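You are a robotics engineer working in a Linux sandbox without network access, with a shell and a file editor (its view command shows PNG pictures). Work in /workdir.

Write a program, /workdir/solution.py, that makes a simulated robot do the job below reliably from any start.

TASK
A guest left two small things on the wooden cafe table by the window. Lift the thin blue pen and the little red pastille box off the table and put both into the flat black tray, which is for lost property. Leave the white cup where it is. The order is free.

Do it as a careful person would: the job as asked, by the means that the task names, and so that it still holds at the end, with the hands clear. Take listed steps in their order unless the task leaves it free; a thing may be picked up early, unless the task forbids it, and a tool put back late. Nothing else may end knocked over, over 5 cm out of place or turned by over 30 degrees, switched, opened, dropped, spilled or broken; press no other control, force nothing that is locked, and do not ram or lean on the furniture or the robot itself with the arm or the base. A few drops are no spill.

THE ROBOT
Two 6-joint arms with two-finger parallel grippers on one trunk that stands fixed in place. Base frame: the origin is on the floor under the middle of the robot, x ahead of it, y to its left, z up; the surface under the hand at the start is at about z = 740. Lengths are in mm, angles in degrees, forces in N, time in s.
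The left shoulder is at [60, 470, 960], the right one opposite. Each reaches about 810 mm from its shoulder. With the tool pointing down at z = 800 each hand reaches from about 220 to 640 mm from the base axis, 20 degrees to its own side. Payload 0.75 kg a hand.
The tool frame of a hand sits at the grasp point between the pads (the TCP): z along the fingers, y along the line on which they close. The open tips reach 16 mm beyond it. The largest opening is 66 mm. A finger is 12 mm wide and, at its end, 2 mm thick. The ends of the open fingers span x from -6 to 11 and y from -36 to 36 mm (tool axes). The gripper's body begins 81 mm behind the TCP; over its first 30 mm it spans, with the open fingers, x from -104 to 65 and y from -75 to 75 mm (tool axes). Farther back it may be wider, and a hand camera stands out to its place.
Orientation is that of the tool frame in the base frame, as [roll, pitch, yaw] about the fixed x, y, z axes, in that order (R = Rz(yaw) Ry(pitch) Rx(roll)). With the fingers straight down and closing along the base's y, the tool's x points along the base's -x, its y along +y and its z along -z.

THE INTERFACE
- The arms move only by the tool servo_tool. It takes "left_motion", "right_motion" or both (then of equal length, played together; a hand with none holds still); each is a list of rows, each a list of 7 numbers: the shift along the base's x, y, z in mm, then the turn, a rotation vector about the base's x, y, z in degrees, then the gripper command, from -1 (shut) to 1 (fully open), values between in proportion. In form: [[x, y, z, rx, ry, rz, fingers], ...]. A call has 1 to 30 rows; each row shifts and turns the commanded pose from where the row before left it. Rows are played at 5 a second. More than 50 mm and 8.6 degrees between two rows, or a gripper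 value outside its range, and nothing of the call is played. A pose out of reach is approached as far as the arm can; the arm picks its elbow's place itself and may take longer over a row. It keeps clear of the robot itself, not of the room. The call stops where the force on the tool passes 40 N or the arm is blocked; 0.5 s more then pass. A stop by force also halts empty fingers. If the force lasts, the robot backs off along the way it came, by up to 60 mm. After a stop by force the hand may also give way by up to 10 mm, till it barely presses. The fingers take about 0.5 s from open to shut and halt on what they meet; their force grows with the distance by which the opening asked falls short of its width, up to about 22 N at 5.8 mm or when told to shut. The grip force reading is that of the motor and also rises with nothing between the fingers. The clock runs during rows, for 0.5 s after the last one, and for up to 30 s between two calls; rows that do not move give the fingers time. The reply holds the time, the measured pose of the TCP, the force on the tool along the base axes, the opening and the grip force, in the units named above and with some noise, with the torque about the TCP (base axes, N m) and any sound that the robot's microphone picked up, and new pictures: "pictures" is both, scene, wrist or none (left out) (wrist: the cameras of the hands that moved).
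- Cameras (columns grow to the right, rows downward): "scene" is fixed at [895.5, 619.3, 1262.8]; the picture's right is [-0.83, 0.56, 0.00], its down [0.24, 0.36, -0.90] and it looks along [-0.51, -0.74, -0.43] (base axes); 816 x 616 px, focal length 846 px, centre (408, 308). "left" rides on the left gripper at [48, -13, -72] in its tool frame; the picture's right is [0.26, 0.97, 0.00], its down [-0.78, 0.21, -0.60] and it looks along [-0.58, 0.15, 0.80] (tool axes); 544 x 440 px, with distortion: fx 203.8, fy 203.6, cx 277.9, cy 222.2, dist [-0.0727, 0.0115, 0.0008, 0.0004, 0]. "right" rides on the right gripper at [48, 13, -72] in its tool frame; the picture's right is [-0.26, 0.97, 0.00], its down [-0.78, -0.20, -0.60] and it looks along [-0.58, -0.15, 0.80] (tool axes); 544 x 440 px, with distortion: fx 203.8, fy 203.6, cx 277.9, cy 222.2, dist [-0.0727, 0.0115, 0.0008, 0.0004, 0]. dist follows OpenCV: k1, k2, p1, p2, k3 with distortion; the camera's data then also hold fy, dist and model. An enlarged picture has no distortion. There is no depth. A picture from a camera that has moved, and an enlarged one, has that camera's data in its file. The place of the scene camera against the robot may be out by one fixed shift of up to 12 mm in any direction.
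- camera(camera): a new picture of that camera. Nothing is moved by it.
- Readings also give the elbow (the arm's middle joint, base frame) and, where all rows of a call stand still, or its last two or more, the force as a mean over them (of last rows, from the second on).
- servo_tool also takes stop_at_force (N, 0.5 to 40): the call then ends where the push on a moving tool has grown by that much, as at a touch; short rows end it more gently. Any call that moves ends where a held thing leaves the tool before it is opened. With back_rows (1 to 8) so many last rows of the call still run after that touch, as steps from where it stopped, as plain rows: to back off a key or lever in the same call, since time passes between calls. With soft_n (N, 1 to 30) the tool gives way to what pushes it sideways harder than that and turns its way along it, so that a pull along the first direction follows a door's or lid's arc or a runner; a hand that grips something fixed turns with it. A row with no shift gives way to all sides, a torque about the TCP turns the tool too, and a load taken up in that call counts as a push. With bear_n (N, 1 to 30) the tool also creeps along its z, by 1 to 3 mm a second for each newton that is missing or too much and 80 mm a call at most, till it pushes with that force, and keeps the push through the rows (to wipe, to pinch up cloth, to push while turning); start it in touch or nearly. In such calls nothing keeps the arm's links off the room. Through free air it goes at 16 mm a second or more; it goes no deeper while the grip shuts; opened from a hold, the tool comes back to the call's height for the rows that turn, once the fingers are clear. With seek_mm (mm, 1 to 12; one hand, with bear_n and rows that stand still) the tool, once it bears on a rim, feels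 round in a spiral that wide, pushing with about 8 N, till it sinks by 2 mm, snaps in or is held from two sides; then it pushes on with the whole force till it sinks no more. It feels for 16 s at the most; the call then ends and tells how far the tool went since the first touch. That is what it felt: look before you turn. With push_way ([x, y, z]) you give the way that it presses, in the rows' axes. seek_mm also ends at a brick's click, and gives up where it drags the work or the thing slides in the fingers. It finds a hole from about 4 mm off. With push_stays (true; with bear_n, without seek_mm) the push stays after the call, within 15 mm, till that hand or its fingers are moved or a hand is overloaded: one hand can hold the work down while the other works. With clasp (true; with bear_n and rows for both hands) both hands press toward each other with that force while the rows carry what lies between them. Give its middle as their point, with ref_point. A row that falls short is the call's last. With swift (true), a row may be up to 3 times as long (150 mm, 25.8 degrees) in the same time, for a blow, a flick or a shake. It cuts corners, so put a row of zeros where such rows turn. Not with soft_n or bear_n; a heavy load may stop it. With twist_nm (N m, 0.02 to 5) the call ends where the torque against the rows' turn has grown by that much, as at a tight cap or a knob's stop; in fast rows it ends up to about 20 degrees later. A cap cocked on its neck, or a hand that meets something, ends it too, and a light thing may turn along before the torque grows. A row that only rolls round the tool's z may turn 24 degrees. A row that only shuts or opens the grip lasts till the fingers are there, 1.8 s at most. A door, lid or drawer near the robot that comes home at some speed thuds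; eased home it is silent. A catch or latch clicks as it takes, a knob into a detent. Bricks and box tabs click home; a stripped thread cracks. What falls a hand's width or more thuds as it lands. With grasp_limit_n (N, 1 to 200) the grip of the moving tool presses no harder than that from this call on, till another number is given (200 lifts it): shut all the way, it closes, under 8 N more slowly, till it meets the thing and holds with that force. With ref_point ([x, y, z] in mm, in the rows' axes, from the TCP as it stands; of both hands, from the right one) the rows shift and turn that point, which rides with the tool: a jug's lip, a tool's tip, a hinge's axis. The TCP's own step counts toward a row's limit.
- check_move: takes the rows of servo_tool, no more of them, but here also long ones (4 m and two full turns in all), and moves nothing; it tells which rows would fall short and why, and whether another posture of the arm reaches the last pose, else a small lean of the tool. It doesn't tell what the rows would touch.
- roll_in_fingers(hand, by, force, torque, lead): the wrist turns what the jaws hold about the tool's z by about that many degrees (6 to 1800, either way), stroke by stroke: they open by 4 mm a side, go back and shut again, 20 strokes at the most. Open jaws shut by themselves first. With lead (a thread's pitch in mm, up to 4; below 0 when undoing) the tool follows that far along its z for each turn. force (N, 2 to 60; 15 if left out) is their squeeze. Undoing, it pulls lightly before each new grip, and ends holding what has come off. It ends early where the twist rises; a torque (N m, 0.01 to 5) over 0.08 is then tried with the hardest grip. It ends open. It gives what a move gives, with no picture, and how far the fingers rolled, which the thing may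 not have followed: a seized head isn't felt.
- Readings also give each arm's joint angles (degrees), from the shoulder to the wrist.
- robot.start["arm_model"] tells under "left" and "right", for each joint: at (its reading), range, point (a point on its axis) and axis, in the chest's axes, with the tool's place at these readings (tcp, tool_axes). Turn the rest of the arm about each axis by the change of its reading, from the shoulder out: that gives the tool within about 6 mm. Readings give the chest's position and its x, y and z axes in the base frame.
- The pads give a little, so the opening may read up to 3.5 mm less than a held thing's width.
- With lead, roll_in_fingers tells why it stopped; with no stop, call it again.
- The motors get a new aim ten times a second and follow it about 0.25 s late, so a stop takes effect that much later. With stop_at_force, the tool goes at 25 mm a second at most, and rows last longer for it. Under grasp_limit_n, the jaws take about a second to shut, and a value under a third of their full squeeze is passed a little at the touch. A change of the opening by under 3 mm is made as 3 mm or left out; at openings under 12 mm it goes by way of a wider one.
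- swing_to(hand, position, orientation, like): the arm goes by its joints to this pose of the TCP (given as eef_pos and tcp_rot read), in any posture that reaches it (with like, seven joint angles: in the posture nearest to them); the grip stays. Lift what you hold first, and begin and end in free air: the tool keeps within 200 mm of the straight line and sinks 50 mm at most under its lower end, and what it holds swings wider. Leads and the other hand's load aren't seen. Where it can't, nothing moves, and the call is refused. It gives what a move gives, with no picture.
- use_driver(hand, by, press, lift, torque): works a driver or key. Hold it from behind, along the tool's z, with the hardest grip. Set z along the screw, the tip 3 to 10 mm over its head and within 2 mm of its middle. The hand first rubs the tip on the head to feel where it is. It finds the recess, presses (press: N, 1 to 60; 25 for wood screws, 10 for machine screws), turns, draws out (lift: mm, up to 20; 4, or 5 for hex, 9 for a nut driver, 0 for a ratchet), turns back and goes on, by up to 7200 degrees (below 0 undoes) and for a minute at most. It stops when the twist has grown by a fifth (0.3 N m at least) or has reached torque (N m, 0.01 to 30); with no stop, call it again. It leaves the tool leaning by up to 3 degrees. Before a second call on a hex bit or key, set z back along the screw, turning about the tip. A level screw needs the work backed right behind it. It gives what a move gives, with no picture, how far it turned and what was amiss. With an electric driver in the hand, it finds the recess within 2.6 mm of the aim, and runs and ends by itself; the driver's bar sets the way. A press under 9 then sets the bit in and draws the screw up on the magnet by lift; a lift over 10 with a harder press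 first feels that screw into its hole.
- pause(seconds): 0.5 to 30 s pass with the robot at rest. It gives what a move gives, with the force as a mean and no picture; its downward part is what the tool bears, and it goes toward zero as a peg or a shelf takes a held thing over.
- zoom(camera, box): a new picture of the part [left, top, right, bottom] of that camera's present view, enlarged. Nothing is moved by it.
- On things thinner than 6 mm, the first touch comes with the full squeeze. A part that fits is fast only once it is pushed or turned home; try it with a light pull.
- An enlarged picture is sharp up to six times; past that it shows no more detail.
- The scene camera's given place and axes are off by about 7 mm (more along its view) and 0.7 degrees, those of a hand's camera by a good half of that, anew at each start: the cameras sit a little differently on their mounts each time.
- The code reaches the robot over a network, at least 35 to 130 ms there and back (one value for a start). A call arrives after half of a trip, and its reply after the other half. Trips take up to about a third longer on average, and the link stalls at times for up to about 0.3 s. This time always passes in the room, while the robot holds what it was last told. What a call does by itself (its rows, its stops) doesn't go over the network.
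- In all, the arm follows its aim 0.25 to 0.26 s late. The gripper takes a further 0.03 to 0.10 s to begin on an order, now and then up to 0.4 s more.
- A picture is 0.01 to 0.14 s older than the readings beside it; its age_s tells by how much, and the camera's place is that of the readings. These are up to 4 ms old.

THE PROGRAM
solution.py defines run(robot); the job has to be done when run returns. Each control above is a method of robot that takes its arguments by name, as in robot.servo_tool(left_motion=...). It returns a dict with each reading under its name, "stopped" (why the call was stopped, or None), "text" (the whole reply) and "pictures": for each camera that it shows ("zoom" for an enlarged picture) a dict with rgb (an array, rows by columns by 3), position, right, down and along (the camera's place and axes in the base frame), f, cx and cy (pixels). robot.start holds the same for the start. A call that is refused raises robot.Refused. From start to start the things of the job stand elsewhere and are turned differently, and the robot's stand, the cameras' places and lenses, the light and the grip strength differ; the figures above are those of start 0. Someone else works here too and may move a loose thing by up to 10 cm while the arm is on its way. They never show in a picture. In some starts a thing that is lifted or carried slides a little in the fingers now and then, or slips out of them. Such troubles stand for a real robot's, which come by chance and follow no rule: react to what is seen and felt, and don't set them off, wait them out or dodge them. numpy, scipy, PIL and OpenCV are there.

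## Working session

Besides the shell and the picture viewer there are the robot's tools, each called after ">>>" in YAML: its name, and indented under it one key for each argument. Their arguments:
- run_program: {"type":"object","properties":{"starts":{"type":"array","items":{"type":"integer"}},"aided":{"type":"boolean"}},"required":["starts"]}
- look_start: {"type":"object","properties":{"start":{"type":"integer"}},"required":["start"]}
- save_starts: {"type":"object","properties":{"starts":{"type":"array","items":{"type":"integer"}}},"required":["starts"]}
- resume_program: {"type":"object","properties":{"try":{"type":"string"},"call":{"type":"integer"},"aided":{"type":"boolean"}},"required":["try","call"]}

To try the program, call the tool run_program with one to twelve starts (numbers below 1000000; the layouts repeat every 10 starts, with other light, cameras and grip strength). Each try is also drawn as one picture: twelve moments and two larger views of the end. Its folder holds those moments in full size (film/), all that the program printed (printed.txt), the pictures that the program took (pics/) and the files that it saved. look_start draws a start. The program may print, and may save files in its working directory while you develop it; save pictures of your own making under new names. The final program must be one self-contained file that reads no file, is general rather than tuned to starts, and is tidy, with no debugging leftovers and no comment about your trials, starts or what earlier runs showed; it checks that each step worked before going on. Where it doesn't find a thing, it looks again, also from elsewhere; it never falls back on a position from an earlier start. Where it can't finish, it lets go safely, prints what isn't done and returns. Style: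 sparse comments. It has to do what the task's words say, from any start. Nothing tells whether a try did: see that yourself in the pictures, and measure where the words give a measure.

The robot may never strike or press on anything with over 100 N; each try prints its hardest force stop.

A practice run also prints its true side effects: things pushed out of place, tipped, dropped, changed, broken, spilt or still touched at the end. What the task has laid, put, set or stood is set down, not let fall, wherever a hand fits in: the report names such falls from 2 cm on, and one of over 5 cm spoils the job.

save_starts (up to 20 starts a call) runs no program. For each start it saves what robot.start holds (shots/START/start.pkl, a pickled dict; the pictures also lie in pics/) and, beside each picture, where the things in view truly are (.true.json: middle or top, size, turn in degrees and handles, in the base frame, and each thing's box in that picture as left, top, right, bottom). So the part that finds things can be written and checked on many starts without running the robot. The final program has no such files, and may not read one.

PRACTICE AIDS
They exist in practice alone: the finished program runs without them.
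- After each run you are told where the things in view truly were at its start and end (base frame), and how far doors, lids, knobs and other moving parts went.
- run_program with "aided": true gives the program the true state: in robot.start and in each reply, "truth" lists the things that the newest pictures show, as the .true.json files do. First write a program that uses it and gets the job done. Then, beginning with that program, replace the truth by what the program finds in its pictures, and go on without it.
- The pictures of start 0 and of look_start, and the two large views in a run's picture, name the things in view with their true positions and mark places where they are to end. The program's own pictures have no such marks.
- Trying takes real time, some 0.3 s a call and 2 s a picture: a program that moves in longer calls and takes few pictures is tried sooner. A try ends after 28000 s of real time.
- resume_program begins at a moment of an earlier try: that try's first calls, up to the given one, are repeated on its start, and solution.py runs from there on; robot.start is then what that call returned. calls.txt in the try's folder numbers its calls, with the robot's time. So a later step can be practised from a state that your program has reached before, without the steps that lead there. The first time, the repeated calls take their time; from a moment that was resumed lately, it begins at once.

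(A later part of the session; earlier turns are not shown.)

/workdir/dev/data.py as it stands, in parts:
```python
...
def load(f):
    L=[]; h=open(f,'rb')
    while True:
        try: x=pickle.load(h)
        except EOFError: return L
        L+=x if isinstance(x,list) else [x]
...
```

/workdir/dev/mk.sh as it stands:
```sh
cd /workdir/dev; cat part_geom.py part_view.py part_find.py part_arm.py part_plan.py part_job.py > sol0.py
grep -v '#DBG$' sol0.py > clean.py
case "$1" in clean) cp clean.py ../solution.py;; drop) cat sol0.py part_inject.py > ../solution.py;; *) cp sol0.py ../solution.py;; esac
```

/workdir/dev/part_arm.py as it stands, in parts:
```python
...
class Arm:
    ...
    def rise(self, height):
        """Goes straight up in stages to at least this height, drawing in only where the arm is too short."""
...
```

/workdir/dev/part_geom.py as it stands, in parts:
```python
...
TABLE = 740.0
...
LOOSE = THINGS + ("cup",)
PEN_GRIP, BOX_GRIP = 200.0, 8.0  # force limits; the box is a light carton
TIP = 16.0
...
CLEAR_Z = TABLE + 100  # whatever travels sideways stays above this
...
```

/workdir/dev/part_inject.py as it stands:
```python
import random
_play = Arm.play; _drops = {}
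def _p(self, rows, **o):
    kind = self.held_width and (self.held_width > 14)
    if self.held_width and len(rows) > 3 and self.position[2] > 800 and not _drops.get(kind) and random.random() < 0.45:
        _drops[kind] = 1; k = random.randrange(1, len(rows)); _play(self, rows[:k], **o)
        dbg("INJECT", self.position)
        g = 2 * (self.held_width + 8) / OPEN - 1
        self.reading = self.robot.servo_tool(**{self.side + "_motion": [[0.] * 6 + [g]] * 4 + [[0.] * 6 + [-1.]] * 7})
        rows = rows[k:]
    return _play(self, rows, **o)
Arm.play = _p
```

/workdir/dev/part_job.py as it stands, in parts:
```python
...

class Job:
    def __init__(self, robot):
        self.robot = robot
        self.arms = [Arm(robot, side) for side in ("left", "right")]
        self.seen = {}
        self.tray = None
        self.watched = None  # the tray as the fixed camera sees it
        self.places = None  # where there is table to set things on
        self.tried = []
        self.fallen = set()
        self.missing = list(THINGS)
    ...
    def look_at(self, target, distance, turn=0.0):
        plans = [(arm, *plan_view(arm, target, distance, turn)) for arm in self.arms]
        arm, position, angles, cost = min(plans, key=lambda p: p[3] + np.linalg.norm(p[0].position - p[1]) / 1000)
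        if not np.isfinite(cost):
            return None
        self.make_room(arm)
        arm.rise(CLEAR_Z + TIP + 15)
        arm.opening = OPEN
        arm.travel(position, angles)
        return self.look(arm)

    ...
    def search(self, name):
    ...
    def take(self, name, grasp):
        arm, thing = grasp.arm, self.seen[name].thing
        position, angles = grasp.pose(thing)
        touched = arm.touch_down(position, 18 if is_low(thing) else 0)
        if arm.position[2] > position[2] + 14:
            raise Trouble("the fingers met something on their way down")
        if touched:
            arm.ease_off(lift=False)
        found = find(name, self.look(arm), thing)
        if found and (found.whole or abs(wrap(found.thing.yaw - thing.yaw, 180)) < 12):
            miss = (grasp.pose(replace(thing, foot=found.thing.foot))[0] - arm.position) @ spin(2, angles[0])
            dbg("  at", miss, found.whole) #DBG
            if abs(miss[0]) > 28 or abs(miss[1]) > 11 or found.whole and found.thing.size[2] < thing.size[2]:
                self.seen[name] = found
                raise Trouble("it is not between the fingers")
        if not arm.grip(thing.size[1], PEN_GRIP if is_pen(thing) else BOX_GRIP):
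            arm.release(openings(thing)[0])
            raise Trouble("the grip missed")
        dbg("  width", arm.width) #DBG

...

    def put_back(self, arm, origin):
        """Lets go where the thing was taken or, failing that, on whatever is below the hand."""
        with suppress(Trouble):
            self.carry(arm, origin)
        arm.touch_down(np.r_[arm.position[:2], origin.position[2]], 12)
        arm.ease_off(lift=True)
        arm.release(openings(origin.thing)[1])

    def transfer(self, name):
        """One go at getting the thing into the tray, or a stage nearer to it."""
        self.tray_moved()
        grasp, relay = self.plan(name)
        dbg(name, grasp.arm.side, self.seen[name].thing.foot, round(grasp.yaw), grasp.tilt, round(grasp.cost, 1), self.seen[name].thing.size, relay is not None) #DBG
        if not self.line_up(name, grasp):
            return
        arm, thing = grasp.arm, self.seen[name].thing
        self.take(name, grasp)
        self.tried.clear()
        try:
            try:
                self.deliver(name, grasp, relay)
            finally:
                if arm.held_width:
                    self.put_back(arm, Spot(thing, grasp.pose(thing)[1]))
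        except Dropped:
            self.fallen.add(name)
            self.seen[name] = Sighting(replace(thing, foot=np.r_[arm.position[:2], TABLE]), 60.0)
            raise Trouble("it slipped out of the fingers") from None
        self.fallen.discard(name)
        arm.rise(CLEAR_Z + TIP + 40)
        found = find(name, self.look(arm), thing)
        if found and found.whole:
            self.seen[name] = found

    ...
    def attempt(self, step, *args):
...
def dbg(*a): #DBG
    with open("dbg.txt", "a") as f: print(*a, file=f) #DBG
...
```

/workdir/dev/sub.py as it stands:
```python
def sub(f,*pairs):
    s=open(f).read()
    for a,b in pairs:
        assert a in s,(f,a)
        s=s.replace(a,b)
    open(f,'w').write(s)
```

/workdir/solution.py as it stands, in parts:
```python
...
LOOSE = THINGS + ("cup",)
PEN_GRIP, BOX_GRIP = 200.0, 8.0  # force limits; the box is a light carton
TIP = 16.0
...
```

>>> run_program:
  starts: [210,211,212,213,214,215,216,217,218,219]

```text
start 210: the program ran to its end; ended at 171 s after 150 calls; force stops 0; side effects: none; picture: runs/021_start210/film.png
truly, at the start (base frame, mm): pen middle [328.0, 65.0, 745.0], turned 36.0 degrees; letter tray middle [626.0, 52.0, 772.0], turned 173.0 degrees; rosehip pastille box middle [502.0, -175.0, 777.0], turned 103.0 degrees; espresso cup middle [526.0, -271.0, 768.0], turned -90.0 degrees
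truly, at the end (base frame, mm): pen middle [627.0, 124.0, 749.0], turned 129.0 degrees; letter tray middle [625.0, 52.0, 772.0], turned 173.0 degrees; rosehip pastille box middle [541.0, -41.0, 781.0], turned 44.0 degrees; espresso cup middle [526.0, -271.0, 768.0], turned -90.0 degrees
The pen and the pastille box are in the tray.

start 211: the program ran to its end; ended at 173 s after 153 calls; force stops 0; side effects: none; picture: runs/021_start211/film.png
truly, at the start (base frame, mm): pen middle [363.0, 272.0, 745.0], turned 19.0 degrees; letter tray middle [687.0, 120.0, 772.0], turned 2.0 degrees; rosehip pastille box middle [313.0, -34.0, 777.0], turned -116.0 degrees; espresso cup middle [470.0, -175.0, 768.0], turned -90.0 degrees
truly, at the end (base frame, mm): pen middle [704.0, 220.0, 748.0], turned 155.0 degrees; letter tray middle [687.0, 119.0, 772.0], turned 2.0 degrees; rosehip pastille box middle [647.0, 169.0, 781.0], turned -11.0 degrees; espresso cup middle [470.0, -175.0, 768.0], turned -90.0 degrees
The pen and the pastille box are in the tray.

start 212: the program ran to its end; ended at 164 s after 149 calls; force stops 0; side effects: none; picture: runs/021_start212/film.png
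truly, at the start (base frame, mm): pen middle [292.0, 250.0, 745.0], turned 37.0 degrees; letter tray middle [548.0, 163.0, 772.0], turned -5.0 degrees; rosehip pastille box middle [357.0, 28.0, 777.0], turned -152.0 degrees
truly, at the end (base frame, mm): pen middle [543.0, 212.0, 750.0], turned -66.0 degrees; letter tray middle [549.0, 163.0, 772.0], turned -5.0 degrees; rosehip pastille box middle [508.0, 120.0, 781.0], turned 146.0 degrees; espresso cup middle [470.0, -232.0, 768.0], turned -90.0 degrees
The pen and the pastille box are in the tray.

start 213: the program ran to its end; ended at 151 s after 132 calls; force stops 0; side effects: none; picture: runs/021_start213/film.png
truly, at the start (base frame, mm): pen middle [311.0, 179.0, 745.0], turned -110.0 degrees; letter tray middle [619.0, 124.0, 772.0], turned 5.0 degrees; rosehip pastille box middle [421.0, -74.0, 777.0], turned 91.0 degrees; espresso cup middle [426.0, -171.0, 768.0], turned -90.0 degrees
truly, at the end (base frame, mm): pen middle [566.0, 173.0, 749.0], turned -63.0 degrees; letter tray middle [619.0, 124.0, 772.0], turned 5.0 degrees; rosehip pastille box middle [626.0, 160.0, 781.0], turned 145.0 degrees; espresso cup middle [426.0, -171.0, 768.0], turned -90.0 degrees
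The pen and the pastille box are in the tray.

start 214: the program ran to its end; ended at 240 s after 223 calls; force stops 0; side effects: none; picture: runs/021_start214/film.png
truly, at the start (base frame, mm): pen middle [287.0, 145.0, 745.0], turned -77.0 degrees; letter tray middle [628.0, 100.0, 772.0], turned 12.0 degrees; rosehip pastille box middle [333.0, -189.0, 777.0], turned -171.0 degrees; espresso cup middle [520.0, -251.0, 768.0], turned -90.0 degrees
truly, at the end (base frame, mm): pen middle [626.0, 151.0, 748.0], turned 68.0 degrees; letter tray middle [627.0, 100.0, 772.0], turned 12.0 degrees; rosehip pastille box middle [558.0, 187.0, 781.0], turned 20.0 degrees; espresso cup middle [520.0, -251.0, 768.0], turned -90.0 degrees
The pen and the pastille box are in the tray.

start 215: the program ran to its end; ended at 229 s after 200 calls; force stops 1, the hardest at 40 N; side effects: none; picture: runs/021_start215/film.png
truly, at the start (base frame, mm): pen middle [314.0, 168.0, 745.0], turned -6.0 degrees; letter tray middle [706.0, 176.0, 772.0], turned -92.0 degrees; rosehip pastille box middle [469.0, -64.0, 777.0], turned -163.0 degrees; espresso cup middle [520.0, -157.0, 768.0], turned -90.0 degrees
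truly, at the end (base frame, mm): pen middle [653.0, 165.0, 748.0], turned 35.0 degrees; letter tray middle [706.0, 176.0, 772.0], turned -93.0 degrees; rosehip pastille box middle [617.0, 235.0, 781.0], turned 21.0 degrees; espresso cup middle [520.0, -157.0, 768.0], turned -90.0 degrees
The pen and the pastille box are in the tray.

start 216: the program ran to its end; ended at 406 s after 340 calls; force stops 0; side effects: none; picture: runs/021_start216/film.png
truly, at the start (base frame, mm): pen middle [266.0, 65.0, 745.0], turned -12.0 degrees; letter tray middle [591.0, 137.0, 772.0], turned -9.0 degrees; rosehip pastille box middle [399.0, -54.0, 777.0], turned -73.0 degrees; espresso cup middle [483.0, -271.0, 768.0], turned -90.0 degrees
truly, at the end (base frame, mm): pen middle [581.0, 189.0, 749.0], turned -140.0 degrees; letter tray middle [592.0, 137.0, 772.0], turned -10.0 degrees; rosehip pastille box middle [589.0, 74.0, 755.0], turned 41.0 degrees; espresso cup middle [483.0, -271.0, 768.0], turned -90.0 degrees
box: it slipped out of the fingers
box: it slipped out of the fingers
The pen and the pastille box are in the tray.

start 217: the program ran to its end; ended at 173 s after 146 calls; force stops 0; side effects: none; picture: runs/021_start217/film.png
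truly, at the start (base frame, mm): pen middle [292.0, 102.0, 745.0], turned -110.0 degrees; letter tray middle [571.0, 14.0, 772.0], turned 128.0 degrees; rosehip pastille box middle [318.0, -232.0, 777.0], turned 142.0 degrees; espresso cup middle [414.0, -271.0, 768.0], turned -90.0 degrees
truly, at the end (base frame, mm): pen middle [531.0, -72.0, 749.0], turned -172.0 degrees; letter tray middle [571.0, 14.0, 772.0], turned 128.0 degrees; rosehip pastille box middle [473.0, -32.0, 781.0], turned -142.0 degrees; espresso cup middle [414.0, -271.0, 768.0], turned -90.0 degrees
The pen and the pastille box are in the tray.

start 218: the program ran to its end; ended at 165 s after 146 calls; force stops 0; side effects: none; picture: runs/021_start218/film.png
truly, at the start (base frame, mm): pen middle [358.0, 274.0, 745.0], turned -89.0 degrees; letter tray middle [720.0, 224.0, 772.0], turned 149.0 degrees; rosehip pastille box middle [320.0, -49.0, 777.0], turned 176.0 degrees; espresso cup middle [547.0, -121.0, 768.0], turned -90.0 degrees
truly, at the end (base frame, mm): pen middle [700.0, 167.0, 748.0], turned 171.0 degrees; letter tray middle [719.0, 225.0, 772.0], turned 149.0 degrees; rosehip pastille box middle [665.0, 230.0, 781.0], turned 154.0 degrees; espresso cup middle [547.0, -121.0, 768.0], turned -90.0 degrees
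The pen and the pastille box are in the tray.

start 219: the program ran to its end; ended at 164 s after 147 calls; force stops 0; side effects: none; picture: runs/021_start219/film.png
truly, at the start (base frame, mm): pen middle [281.0, 57.0, 745.0], turned -127.0 degrees; letter tray middle [571.0, 34.0, 772.0], turned 162.0 degrees; rosehip pastille box middle [401.0, -215.0, 777.0], turned -177.0 degrees; espresso cup middle [471.0, -271.0, 768.0], turned -90.0 degrees
truly, at the end (base frame, mm): pen middle [579.0, 65.0, 749.0], turned -58.0 degrees; letter tray middle [571.0, 34.0, 772.0], turned 162.0 degrees; rosehip pastille box middle [502.0, -33.0, 781.0], turned -114.0 degrees; espresso cup middle [471.0, -271.0, 768.0], turned -90.0 degrees
The pen and the pastille box are in the tray.
```

```bash
cd /workdir/runs; grep -v step 021_start216/dbg.txt | cut -c1-190; grep -h room 021_*/dbg.txt | sort | uniq -c | sort -k4 -n | head -12; grep -B3 -A3 STOP 021_start215/dbg.txt | cut -c1-170
```

```text
tray TrayFit(tray=Block(foot=array([590.9, 132.6, 740. ]), yaw=np.float64(350.5778753055632), size=(251.0, 341.0, 64.0), radius=0.0), share=np.float64(0.9740136053545131), error=array([ 0.9,
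pen left [260.  46. 740.] -12 -10.0 1.1 (142.0, 11.0, 10.0) False
  room 0 27
  line [30.7 -3.8 79.5] -0.4 True
  room 0 25
  line [ 3.  -4.6 -0.7] -0.2 True
  room 0 24
  line [-0.5  1.2 -7.3] -0.4 True
  at [-5.1 -0.5 -1.7] True
  width 8.8
  spot [592.1 189.2 743.5] [-8.  56.   3.5] [-137.4    8.   -10. ] 0.4
  corr [-0.7 -2.1  0. ] 1.3 0.41
  down [ 2.7 -0.8  4.1]
in_tray pen 55 0.5
box right [394.8 -63.6 740. ] 102 20.0 1.0 (48.0, 22.0, 75.0) True
  room 0 8
  line [-40.3  24.3  59.2] -4.3 True
  room 0 12
  line [ 2.3 -3.7 -1.1] 2.2 True
  at [ 0.3 -0.1  0.1] False
  width 21.4
  spot [370. -70. 740.] [-184.7 -236.1    0. ] [125.3   0.   20. ] 0.1
  down [ 0.5  0.4 -2.6]
box left [374.8 -70.  740. ] 307 20.0 0.4 (48.0, 22.0, 75.0) False
  room 0 48
  line [-38.   24.4  54.4] -6.2 True
  room 0 40
  line [  4.1 -10.8  -0.3] 5.5 True
  room 0 41
  line [ 1.6 -0.3 -6.3] -1.5 True
  at [-0.4 -0.7  3.1] False
  width 21.4
  spot [540.9  76.  743.5] [-40.  -64.    3.5] [-17.4   0.   20. ] 0.0
STOP [371.3 -83.4 924.1] 0.0 stopped in row 10 (left hand): the held thing left the tool; the commanded pose is now the measured one
box it slipped out of the fingers
box right [447.3 -75.8 740. ] 359 40.0 8.5 (75.0, 48.0, 22.0) True
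  room -12 9
  line [-67.7  16.4  60. ] 0.4 True
  room -12 6
  line [ 7.9 -4.8 -1.4] 2.0 False
  room -12 8
  line [3.2 1.4 0.7] -0.5 False
  width 47.3
  spot [370. -90. 740.] [-181.4 -255.8    0. ] [125.3   0.   40. ] 0.5
STOP [444.3 -87.4 809.7] 30.6 stopped in row 5 (right hand): the held thing left the tool; the commanded pose is now the measured one
box it slipped out of the fingers
box right [466.4 -89.5 740. ] 345 0.0 7.5 (75.0, 48.0, 22.0) True
  room -14 5
  line [ 7.1  1.7 91.4] 1.0 True
  room -14 5
  line [0.6 0.  3.8] -0.2 True
  at [-0.8 -2.4  2.9] True
  width 47.3
  spot [370. -90. 740.] [-181.4 -255.8    0. ] [125.3   0.    0. ] 0.3
  down [ 2.1  2.4 -2.1]
box left [367.3 -86.8 740. ] 305 30.0 1.0 (75.0, 48.0, 22.0) False
  room 0 42
  line [-55.1  16.1  64.3] -4.2 True
  room 0 43
  line [ 1.3 -0.6 -0.9] -0.7 True
  width 47.3
  spot [596.2  66.9 743.5] [ 16.  -64.    3.5] [-47.4   0.   30. ] 0.2
  corr [ 2.6 -4.7  0. ] 1.3 0.34
  down [ 1.9 -1.5  9.4]
in_tray box 64 0.5
in_tray pen 55 0.05
in_tray box 62 0.05
      2   room -14 5
      1   room -12 6
      1   room -12 8
      1   room 0 8
      1   room -12 9
      1   room 0 12
      1   room 0 13
      1   room 0 14
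      2   room 0 23
      1   room 0 24
      5   room 0 25
      1   room 0 27
  down [ 2.8 -1.2  9.8]
in_tray pen 42 0.05
box right [466.9 -78.8 740. ] 20 20.0 4.2 (48.0, 22.0, 75.0) True
STOP [642.7 175.9 916. ] 18.7 stopped in row 4 (left hand): the force on the tool passed its limit at 40 N (the readings are from after the 
  room 0 14
  line [-26.6 -17.2  51.1] 5.4 True
  room 0 13
```

View /workdir/runs/021_start216/film.png

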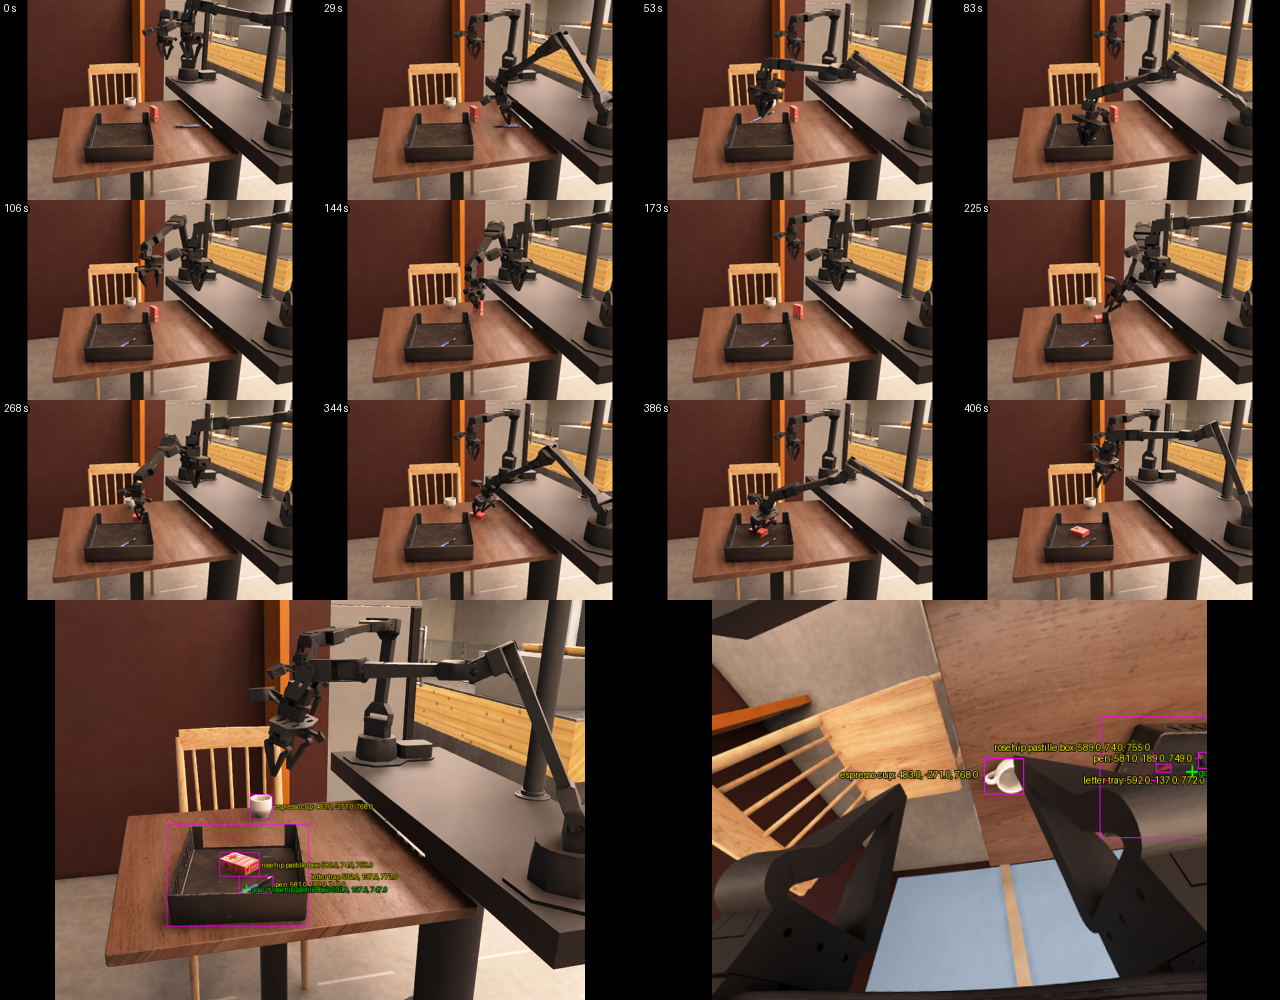

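```bash
cd /workdir/runs; grep -l "left the tool" */dbg.txt */printed.txt */calls.txt 2>/dev/null; grep -h "left the tool" 0*/dbg.txt | cut -c1-100; grep -n -B4 -A1 "left the tool" 021_start216/calls.txt | cut -c1-260; cd /workdir/dev; sh mk.sh; sed -i 's/^PEN_GRIP, BOX_GRIP = 200.0, 8.0/PEN_GRIP, BOX_GRIP = 200.0, 14.0/' ../solution.py; grep -n "^PEN_GRIP" ../solution.py
```

```text
014_start30/dbg.txt
018_start30/dbg.txt
021_start216/dbg.txt
013_start26/printed.txt
STOP [ 500.  -169.2  912.6] 4.9 stopped in row 8 (right hand): the held thing left the tool; the com
STOP [ 504.3 -164.5  839.3] 9.3 stopped in row 5 (right hand): the held thing left the tool; the com
STOP [371.3 -83.4 924.1] 0.0 stopped in row 10 (left hand): the held thing left the tool; the comman
STOP [444.3 -87.4 809.7] 30.6 stopped in row 5 (right hand): the held thing left the tool; the comma
21:PEN_GRIP, BOX_GRIP = 200.0, 14.0  # force limits; the box is a light carton
```

>>> run_program:
  starts: [216,30]
  aided: true

```text
start 216: the program ran to its end; ended at 246 s after 210 calls; force stops 0; side effects: none; picture: runs/022_start216/film.png
truly, at the start (base frame, mm): pen middle [266.0, 65.0, 745.0], turned -12.0 degrees; letter tray middle [591.0, 137.0, 772.0], turned -9.0 degrees; rosehip pastille box middle [399.0, -54.0, 777.0], turned -73.0 degrees; espresso cup middle [483.0, -271.0, 768.0], turned -90.0 degrees
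truly, at the end (base frame, mm): pen middle [583.0, 189.0, 749.0], turned -139.0 degrees; letter tray middle [591.0, 137.0, 772.0], turned -9.0 degrees; rosehip pastille box middle [537.0, 82.0, 781.0], turned -19.0 degrees; espresso cup middle [483.0, -271.0, 768.0], turned -90.0 degrees
The pen and the pastille box are in the tray.

start 30: the program ran to its end; ended at 187 s after 162 calls; force stops 0; side effects: none; picture: runs/022_start30/film.png
truly, at the start (base frame, mm): pen middle [328.0, 65.0, 745.0], turned 36.0 degrees; letter tray middle [626.0, 52.0, 772.0], turned 173.0 degrees; rosehip pastille box middle [502.0, -175.0, 777.0], turned 103.0 degrees; espresso cup middle [526.0, -271.0, 768.0], turned -90.0 degrees
truly, at the end (base frame, mm): pen middle [642.0, 121.0, 748.0], turned 130.0 degrees; letter tray middle [624.0, 51.0, 772.0], turned 173.0 degrees; rosehip pastille box middle [548.0, -44.0, 781.0], turned 43.0 degrees; espresso cup middle [526.0, -271.0, 768.0], turned -90.0 degrees
The pen and the pastille box are in the tray.
```

```bash
cd /workdir/dev; sed -i 's/^PEN_GRIP, BOX_GRIP = 200.0, 14.0/PEN_GRIP, BOX_GRIP = 200.0, 200.0/' ../solution.py; grep -n "^PEN_GRIP" ../solution.py; grep -h width ../runs/022*/dbg.txt; python3 - <<'E'
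import json,glob
print(open(glob.glob('/workdir/shots/0/pics/*scene*.true.json')[0]).read()[:1500])
E
```

```text
21:PEN_GRIP, BOX_GRIP = 200.0, 200.0  # force limits; the box is a light carton
  width 8.8
  width 21.1
  width 21.1
  width 8.9
  width 21.1
{"time_s": 0.0, "things": [{"name": "pen", "centre": [328.0, 65.0, 745.0], "size": [142.0, 12.0, 10.0], "yaw": 36.0, "tilt": 0, "foot_top_z": [740.0, 750.0], "box": [546, 387, 574, 457]}, {"name": "letter tray", "centre": [626.0, 52.0, 772.0], "size": [255.0, 345.0, 65.0], "yaw": 173.0, "tilt": 0, "foot_top_z": [740.0, 805.0], "box": [134, 349, 532, 616]}, {"name": "rosehip pastille box", "centre": [502.0, -175.0, 777.0], "size": [48.0, 22.0, 75.0], "yaw": 103.0, "tilt": 0, "foot_top_z": [740.0, 815.0], "box": [295, 312, 336, 363]}, {"name": "espresso cup", "centre": [526.0, -271.0, 768.0], "size": [84.0, 60.0, 56.0], "yaw": -90.0, "tilt": 0, "foot_top_z": [740.0, 796.0], "handles": [[526.0, -310.0, 777.0]], "box": [241, 302, 291, 359]}]}
```

>>> run_program:
  starts: [26,32,37]
  aided: true

```text
start 26: the program ran to its end; ended at 155 s after 141 calls; force stops 0; side effects: p rosehip broken; picture: runs/023_start26/film.png
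truly, at the start (base frame, mm): pen middle [266.0, 65.0, 745.0], turned -12.0 degrees; letter tray middle [591.0, 137.0, 772.0], turned -10.0 degrees; rosehip pastille box middle [399.0, -54.0, 777.0], turned -73.0 degrees; espresso cup middle [483.0, -271.0, 768.0], turned -90.0 degrees
truly, at the end (base frame, mm): pen middle [600.0, 190.0, 749.0], turned 132.0 degrees; letter tray middle [591.0, 137.0, 772.0], turned -10.0 degrees; rosehip pastille box middle [572.0, 120.0, 781.0], turned -33.0 degrees; espresso cup middle [483.0, -271.0, 768.0], turned -90.0 degrees
The pen and the pastille box are in the tray.

start 32: the program ran to its end; ended at 143 s after 130 calls; force stops 0; side effects: none; picture: runs/023_start32/film.png
truly, at the start (base frame, mm): pen middle [292.0, 250.0, 745.0], turned 37.0 degrees; letter tray middle [548.0, 163.0, 772.0], turned -5.0 degrees; rosehip pastille box middle [357.0, 28.0, 777.0], turned -152.0 degrees; espresso cup middle [470.0, -232.0, 768.0], turned -90.0 degrees
truly, at the end (base frame, mm): pen middle [522.0, 160.0, 750.0], turned -38.0 degrees; letter tray middle [548.0, 163.0, 772.0], turned -5.0 degrees; rosehip pastille box middle [491.0, 86.0, 781.0], turned 128.0 degrees; espresso cup middle [470.0, -232.0, 768.0], turned -90.0 degrees
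The pen and the pastille box are in the tray.

start 37: the program ran to its end; ended at 182 s after 156 calls; force stops 1, the hardest at 40 N; side effects: none; picture: runs/023_start37/film.png
truly, at the start (base frame, mm): pen middle [292.0, 102.0, 745.0], turned -110.0 degrees; letter tray middle [571.0, 14.0, 772.0], turned 128.0 degrees; rosehip pastille box middle [318.0, -232.0, 777.0], turned 142.0 degrees; espresso cup middle [414.0, -271.0, 768.0], turned -90.0 degrees
truly, at the end (base frame, mm): pen middle [501.0, -56.0, 749.0], turned -34.0 degrees; letter tray middle [570.0, 15.0, 772.0], turned 128.0 degrees; rosehip pastille box middle [537.0, 7.0, 781.0], turned -140.0 degrees; espresso cup middle [414.0, -271.0, 768.0], turned -90.0 degrees
The pen and the pastille box are in the tray.
```

```bash
cd /workdir/runs; ls 023_start26; head -5 023_start26/calls.txt | cut -c1-300; grep -n -i "grasp_limit" 023_start26/calls.txt | cut -c1-400 | head -3; python3 - <<'E'
import pickle
d=pickle.load(open('/workdir/shots/26/start.pkl','rb')); print([k for k in d]); print(d['text'][:1500])
E
```

```text
calls.txt
dbg.txt
film
film.png
log.pkl
pics
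printed.txt
solution.py
1 1.7 s camera
2 3.9 s servo_tool
3 6.3 s servo_tool
4 6.3 s camera
5 6.6 s cameraTraceback (most recent call last):
  File "<stdin>", line 2, in <module>
FileNotFoundError: [Errno 2] No such file or directory: '/workdir/shots/26/start.pkl'
```

```bash
cd /workdir/dev; python3 - <<'E'
from sub import sub
sub('part_geom.py',('PEN_GRIP, BOX_GRIP = 200.0, 8.0  # force limits; the box is a light carton','PEN_GRIP, BOX_GRIP = 200.0, 12.0  # force limits; the box is a light carton'))
sub('part_job.py',('''dbg("  width", arm.width) #DBG''','''dbg("  width", arm.width, arm.reading[arm.side + "_finger_force"]) #DBG'''))
E
sh mk.sh
```

```text
(no output)
```

>>> run_program:
  starts: [216,30,26,32,37]
  aided: true

```text
start 216: the program ran to its end; ended at 247 s after 211 calls; force stops 0; side effects: none; picture: runs/024_start216/film.png
truly, at the start (base frame, mm): pen middle [266.0, 65.0, 745.0], turned -12.0 degrees; letter tray middle [591.0, 137.0, 772.0], turned -9.0 degrees; rosehip pastille box middle [399.0, -54.0, 777.0], turned -73.0 degrees; espresso cup middle [483.0, -271.0, 768.0], turned -90.0 degrees
truly, at the end (base frame, mm): pen middle [581.0, 191.0, 749.0], turned -140.0 degrees; letter tray middle [592.0, 137.0, 772.0], turned -10.0 degrees; rosehip pastille box middle [535.0, 87.0, 781.0], turned -19.0 degrees; espresso cup middle [483.0, -271.0, 768.0], turned -90.0 degrees
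The pen and the pastille box are in the tray.

start 30: the program ran to its end; ended at 173 s after 153 calls; force stops 0; side effects: none; picture: runs/024_start30/film.png
truly, at the start (base frame, mm): pen middle [328.0, 65.0, 745.0], turned 36.0 degrees; letter tray middle [626.0, 52.0, 772.0], turned 173.0 degrees; rosehip pastille box middle [502.0, -175.0, 777.0], turned 103.0 degrees; espresso cup middle [526.0, -271.0, 768.0], turned -90.0 degrees
truly, at the end (base frame, mm): pen middle [637.0, 123.0, 748.0], turned 130.0 degrees; letter tray middle [625.0, 52.0, 772.0], turned 173.0 degrees; rosehip pastille box middle [546.0, -41.0, 781.0], turned 44.0 degrees; espresso cup middle [526.0, -271.0, 768.0], turned -90.0 degrees
The pen and the pastille box are in the tray.

start 26: the program ran to its end; ended at 185 s after 167 calls; force stops 0; side effects: none; picture: runs/024_start26/film.png
truly, at the start (base frame, mm): pen middle [266.0, 65.0, 745.0], turned -12.0 degrees; letter tray middle [591.0, 137.0, 772.0], turned -10.0 degrees; rosehip pastille box middle [399.0, -54.0, 777.0], turned -73.0 degrees; espresso cup middle [483.0, -271.0, 768.0], turned -90.0 degrees
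truly, at the end (base frame, mm): pen middle [570.0, 198.0, 749.0], turned -64.0 degrees; letter tray middle [591.0, 137.0, 772.0], turned -10.0 degrees; rosehip pastille box middle [537.0, 114.0, 781.0], turned -34.0 degrees; espresso cup middle [483.0, -271.0, 768.0], turned -90.0 degrees
pen: it is not between the fingers
The pen and the pastille box are in the tray.

start 32: the program ran to its end; ended at 155 s after 142 calls; force stops 0; side effects: none; picture: runs/024_start32/film.png
truly, at the start (base frame, mm): pen middle [292.0, 250.0, 745.0], turned 37.0 degrees; letter tray middle [548.0, 163.0, 772.0], turned -5.0 degrees; rosehip pastille box middle [357.0, 28.0, 777.0], turned -152.0 degrees; espresso cup middle [470.0, -232.0, 768.0], turned -90.0 degrees
truly, at the end (base frame, mm): pen middle [518.0, 163.0, 750.0], turned -37.0 degrees; letter tray middle [548.0, 163.0, 772.0], turned -5.0 degrees; rosehip pastille box middle [492.0, 87.0, 781.0], turned 128.0 degrees; espresso cup middle [470.0, -232.0, 768.0], turned -90.0 degrees
The pen and the pastille box are in the tray.

start 37: the program ran to its end; ended at 163 s after 142 calls; force stops 1, the hardest at 40 N; side effects: none; picture: runs/024_start37/film.png
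truly, at the start (base frame, mm): pen middle [292.0, 102.0, 745.0], turned -110.0 degrees; letter tray middle [571.0, 14.0, 772.0], turned 128.0 degrees; rosehip pastille box middle [318.0, -232.0, 777.0], turned 142.0 degrees; espresso cup middle [414.0, -271.0, 768.0], turned -90.0 degrees
truly, at the end (base frame, mm): pen middle [488.0, -68.0, 748.0], turned -33.0 degrees; letter tray middle [571.0, 14.0, 772.0], turned 128.0 degrees; rosehip pastille box middle [528.0, 5.0, 781.0], turned -126.0 degrees; espresso cup middle [414.0, -271.0, 768.0], turned -90.0 degrees
The pen and the pastille box are in the tray.
```

```bash
cd /workdir/runs; grep width 024*/dbg.txt; grep STOP 024*/dbg.txt | cut -c1-170
```

```text
024_start216/dbg.txt:  width 8.8 32.6
024_start216/dbg.txt:  width 21.1 10.3
024_start216/dbg.txt:  width 21.1 9.4
024_start26/dbg.txt:  width 8.7 32.7
024_start26/dbg.txt:  width 21.1 9.4
024_start30/dbg.txt:  width 8.9 20.0
024_start30/dbg.txt:  width 21.1 11.0
024_start32/dbg.txt:  width 8.8 22.2
024_start32/dbg.txt:  width 21.1 10.5
024_start37/dbg.txt:  width 8.7 33.2
024_start37/dbg.txt:  width 21.0 9.7
024_start37/dbg.txt:STOP [509.5 -51.5 869.4] 8.7 stopped in row 2 (left hand): the force on the tool passed its limit at 40 N (the readings are from after the 
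```

```bash
cd /workdir/runs; grep -v "step\|room" 024_start26/dbg.txt | cut -c1-150 | head -16; cd /workdir/dev; sh mk.sh clean; wc -l ../solution.py; grep -n "dbg\|pickle\|open(\|truth\|DBG" ../solution.py; python3 - <<'E'
import ast,collections,re
src=open('/workdir/solution.py').read(); t=ast.parse(src)
names=collections.Counter(re.findall(r'[A-Za-z_]\w*',src))
defs=[n.name for n in ast.walk(t) if isinstance(n,(ast.FunctionDef,ast.ClassDef))]
defs+=[x.id for n in t.body if isinstance(n,ast.Assign) for x in ast.walk(n.targets[0]) if isinstance(x,ast.Name)]
defs+=[a.asname or a.name for n in t.body if isinstance(n,(ast.Import,ast.ImportFrom)) for a in n.names]
defs+=[n.attr for n in ast.walk(t) if isinstance(n,ast.Attribute) and isinstance(n.ctx,ast.Store)]
print('unused',[d for d in set(defs) if names[d]<2])
for f in ast.walk(t):
    if isinstance(f,ast.FunctionDef):
        st={n.id for n in ast.walk(f) if isinstance(n,ast.Name) and isinstance(n.ctx,ast.Store)}|{a.arg for a in f.args.args}
        ld={n.id for n in ast.walk(f) if isinstance(n,ast.Name) and isinstance(n.ctx,ast.Load)}
        if st-ld-{'_'}: print(f.name,st-ld)
print([(i+1,len(l)) for i,l in enumerate(src.splitlines()) if len(l)>125])
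E
grep -n "#" ../solution.py; tail -15 ../solution.py
```

```text
tray TrayFit(tray=Block(foot=array([597.2, 145.3, 740. ]), yaw=np.float64(-9.738498052071918), size=(251.0, 341.0, 64.0), radius=0.0), share=np.float6
pen left [253.8  68.2 740. ] 165 20.0 1.4 (142.0, 11.0, 10.0) False
  line [-10.4 -11.9  79.3] -5.4 True
  line [-1.2  3.  -0.9] -0.1 True
  at [-60.9 -20.6  -2.5] False
pen it is not between the fingers
pen left [329.   60.1 740. ] -9 10.0 0.2 (142.0, 11.0, 10.0) False
  line [-7.  -1.1 77.7] -0.2 True
  line [-1.7 -5.2  2.3] -0.5 True
  line [-0.5 -1.3 -0.5] -0.3 True
  at [ 0.4  1.2 -2.4] True
  width 8.7 32.7
  spot [583.  204.6 743.5] [-24.   56.    3.5] [-61.1   0.   10. ] 0.0
  corr [-13.3  -2.6   0. ] 1.3 0.47
  spot [576.2 200.5 743.5] [-16.   56.    3.5] [-62.   0.  10.] 0.1
  down [ 1.5 -0.6  4.3]
1179 ../solution.py
unused ['run']
set_down {'self'}
carry {'self'}
[(171, 127), (212, 129), (260, 128), (289, 127), (290, 137), (357, 128), (358, 127), (372, 136), (399, 127), (401, 129), (408, 128), (433, 137), (472, 129), (774, 127), (1083, 128)]
15:BARREL, BARREL_OFFSET = 84.0, 17.0  # length of the blue part, and how far it lies from the pen's middle
16:BOX_SIZES = ((48.0, 22.0, 75.0), (75.0, 48.0, 22.0), (75.0, 22.0, 48.0))  # standing, flat, on edge
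21:PEN_GRIP, BOX_GRIP = 200.0, 12.0  # force limits; the box is a light carton
24:CLEAR_Z = TABLE + 100  # whatever travels sideways stays above this
28:# ---------------------------------------------------------------- geometry
117:# ---------------------------------------------------------------- pictures
167:        glare = (r > 244) & (g - b < 45) & (cv2.GaussianBlur(r - g, (0, 0), 2) > 20)  # overexposed red
270:# ---------------------------------------------------------------- finding things
275:    doubt: float  # rough error of its place, in mm
277:    on_wood: float = 0.5  # how much of the ground round it is table top rather than tray
283:    share: float  # roughly, how much of the outline is borne out
284:    error: np.ndarray  # the camera's pose error
499:    stray = usable & seen & (beyond > 1.0) & (points[:, 2] > 25)  # lower down there is shadow
515:# ---------------------------------------------------------------- arms
703:# ---------------------------------------------------------------- planning
882:# ---------------------------------------------------------------- the job
890:        self.watched = None  # the tray as the fixed camera sees it
891:        self.places = None  # where there is table to set things on
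        for _ in range(3):
            for name in self.missing:
                self.attempt(self.put_away, name)
            self.missing = self.check()
            if not self.missing:
                return


def run(robot):
    job = Job(robot)
    job.attempt(job.work)
    for name in job.missing:
        print(f"Not done: the {name} has not been set down in the tray.")
    if not job.missing:
        print("The pen and the pastille box are in the tray.")
```

```bash
cd /workdir/dev; python3 - <<'E'
from sub import sub
sub('part_geom.py',('''CLEAR_Z = TABLE + 100  # whatever travels sideways stays above this
''','''CLEAR_Z = TABLE + 100  # whatever travels sideways stays above this
HOVER_Z = CLEAR_Z + TIP + 15
'''))
sub('part_arm.py',('CLEAR_Z + TIP + 15','HOVER_Z'))
sub('part_job.py',('CLEAR_Z + TIP + 15','HOVER_Z'),('arm.rise(CLEAR_Z + TIP + 40)','arm.rise(HOVER_Z + 25)'))
s=open('part_job.py').read()
import re,textwrap
funcs=[]
for n in ('carry','set_down','put_back'):
    m=re.search(r'    def %s\(self, .*?\n\n(?=    def )'%n,s,re.S); s=s.replace(m.group(0),'')
    funcs.append(textwrap.dedent(m.group(0)).replace('(self, ','(').rstrip()+'\n')
s=s.replace('class Job:','\n\n'.join(funcs)+'\n\nclass Job:')
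for n in ('carry','set_down','put_back'): s=s.replace('self.%s('%n,n+'(')
s=s.replace('''            if not self.missing:
                return

''','''            if not self.missing:
                return

    def withdraw(self):
        for arm in self.arms:
            arm.rise(HOVER_Z)

''').replace('''    job.attempt(job.work)
''','''    job.attempt(job.work)
    job.attempt(job.withdraw)
''')
open('part_job.py','w').write(s)
E
sh mk.sh clean; awk 'length>120{print NR": "$0}' ../solution.py
```

```text
172:         self.furniture = wood | (self.black > 0.35) | (span_of(table) & (warm > 0.1) & (yellow > 0.05) & (warm > 0.7 * yellow))
213:         values = map_coordinates(image.astype(np.float32, copy=False), [pixels[..., 1], pixels[..., 0]], order=1, mode="nearest")
233:         ring = (cv2.dilate(mask, np.ones((17, 17), np.uint8)) > cv2.dilate(mask, np.ones((7, 7), np.uint8))) & ~self.blind
261:         normals = np.array([(0, -s, 0), (0, s, 0.48), (0, s, 0), (0, 0, 1), (1, 0, 0.38), (-1, 0, 0.42), (1, 0, 0), (-1, 0, 0)])
290:     doubt = np.linalg.norm(thing.foot - view.pivot) * np.radians(view.doubt[0] + 0.5) * np.linalg.norm(offset) / abs(offset[2])
291:     ring = view.project(thing.world(grid(np.linspace(-0.5, 0.5, 9) * thing.size[0], np.array([-1, 1]) * (thing.size[1] / 2 + 14), (0,))))
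326:             shades, seen = view.sample(view.black, view.project(line + np.outer((0, -13, 13), np.cross(UP, way))[:, None]))
358:         seeds = sorted((np.r_[place, yaw, 0, 0, 0] for yaw in range(0, 180, 15)), key=lambda x: (residuals(x, size) ** 2).sum())
359:         fits += [(least_squares(residuals, x, args=(size,), x_scale=[3, 3, 5, 1, 1, 3], max_nfev=25), size) for x in seeds[:3]]
373:         spread = np.ptp(view.undistort(pixels[::max(1, len(pixels) // 300)]), axis=0).max() * ((middle - view.origin) @ view.axes[:, 2])
397:     inner, inner_seen = view.sample(white, view.project(middles[:, None] + np.concatenate([12 * circle, 24 * circle], 1)))
398:     outer, outer_seen = view.sample(white, view.project(middles[:, None] + np.concatenate([42 * circle, 54 * circle], 1)))
400:     score = (inner * inner_seen).mean(1) - (outer * outer_seen + 0.3 * ~outer_seen).mean(1) + np.minimum(wood.mean(1) - 0.4, 0)
402:     return sighting(view, Block(np.r_[middles[best, :2], TABLE], 0.0, CUP_SIZE, CUP_SIZE[0] / 2)) if score[best] > 0.82 else None
409:     slabs = [((-a, -b, 0), (a, b, lip)), ((-a, b - 3, 0), (a, b, h)), ((-a, -b, 0), (3 - a, b, h)), ((a - 3, -b, 0), (a, b, h)),
434:     inside = np.vstack([np.c_[rim * [a - 12, b - 12], np.full(len(rim), 5)], np.c_[rim * [a - 8, b - 8], np.full(len(rim), h - 12)][:14],
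437:     black = cv2.blur(0.5 * (np.clip((view.black - 0.12) / 0.25, 0, 1) + np.clip((view.black - 0.45) / 0.5, 0, 1)), (5, 5))
473:         sides = [tray_covers(tray, origin, view.rays(pixels + (s * np.maximum(3 * scale, 1.5))[:, None] * normals, x[3:]), slabs)
775:         cost[part] += crowding(clearance(positions[part], axes[part], hand_spheres(opening, arm.camera), obstacles), 32, 13, 4)
799:     body = np.array([(s * (thing.size[0] - thing.size[1]) / 2, 0, 5, 0.65 * thing.size[1]) for s in (-1, -0.5, 0, 0.5, 1)])
878:     cost += arm.strain(positions, axes) + np.where((positions[:, 2] > CLEAR_Z + 50) & (positions[:, 0] > 250), 0, np.inf)
1095:             spot = relay or plan_spot(arm, thing, grasp.tilt, tray_places(self.tray, 8), self.obstacles(name) + blocked, change)
```

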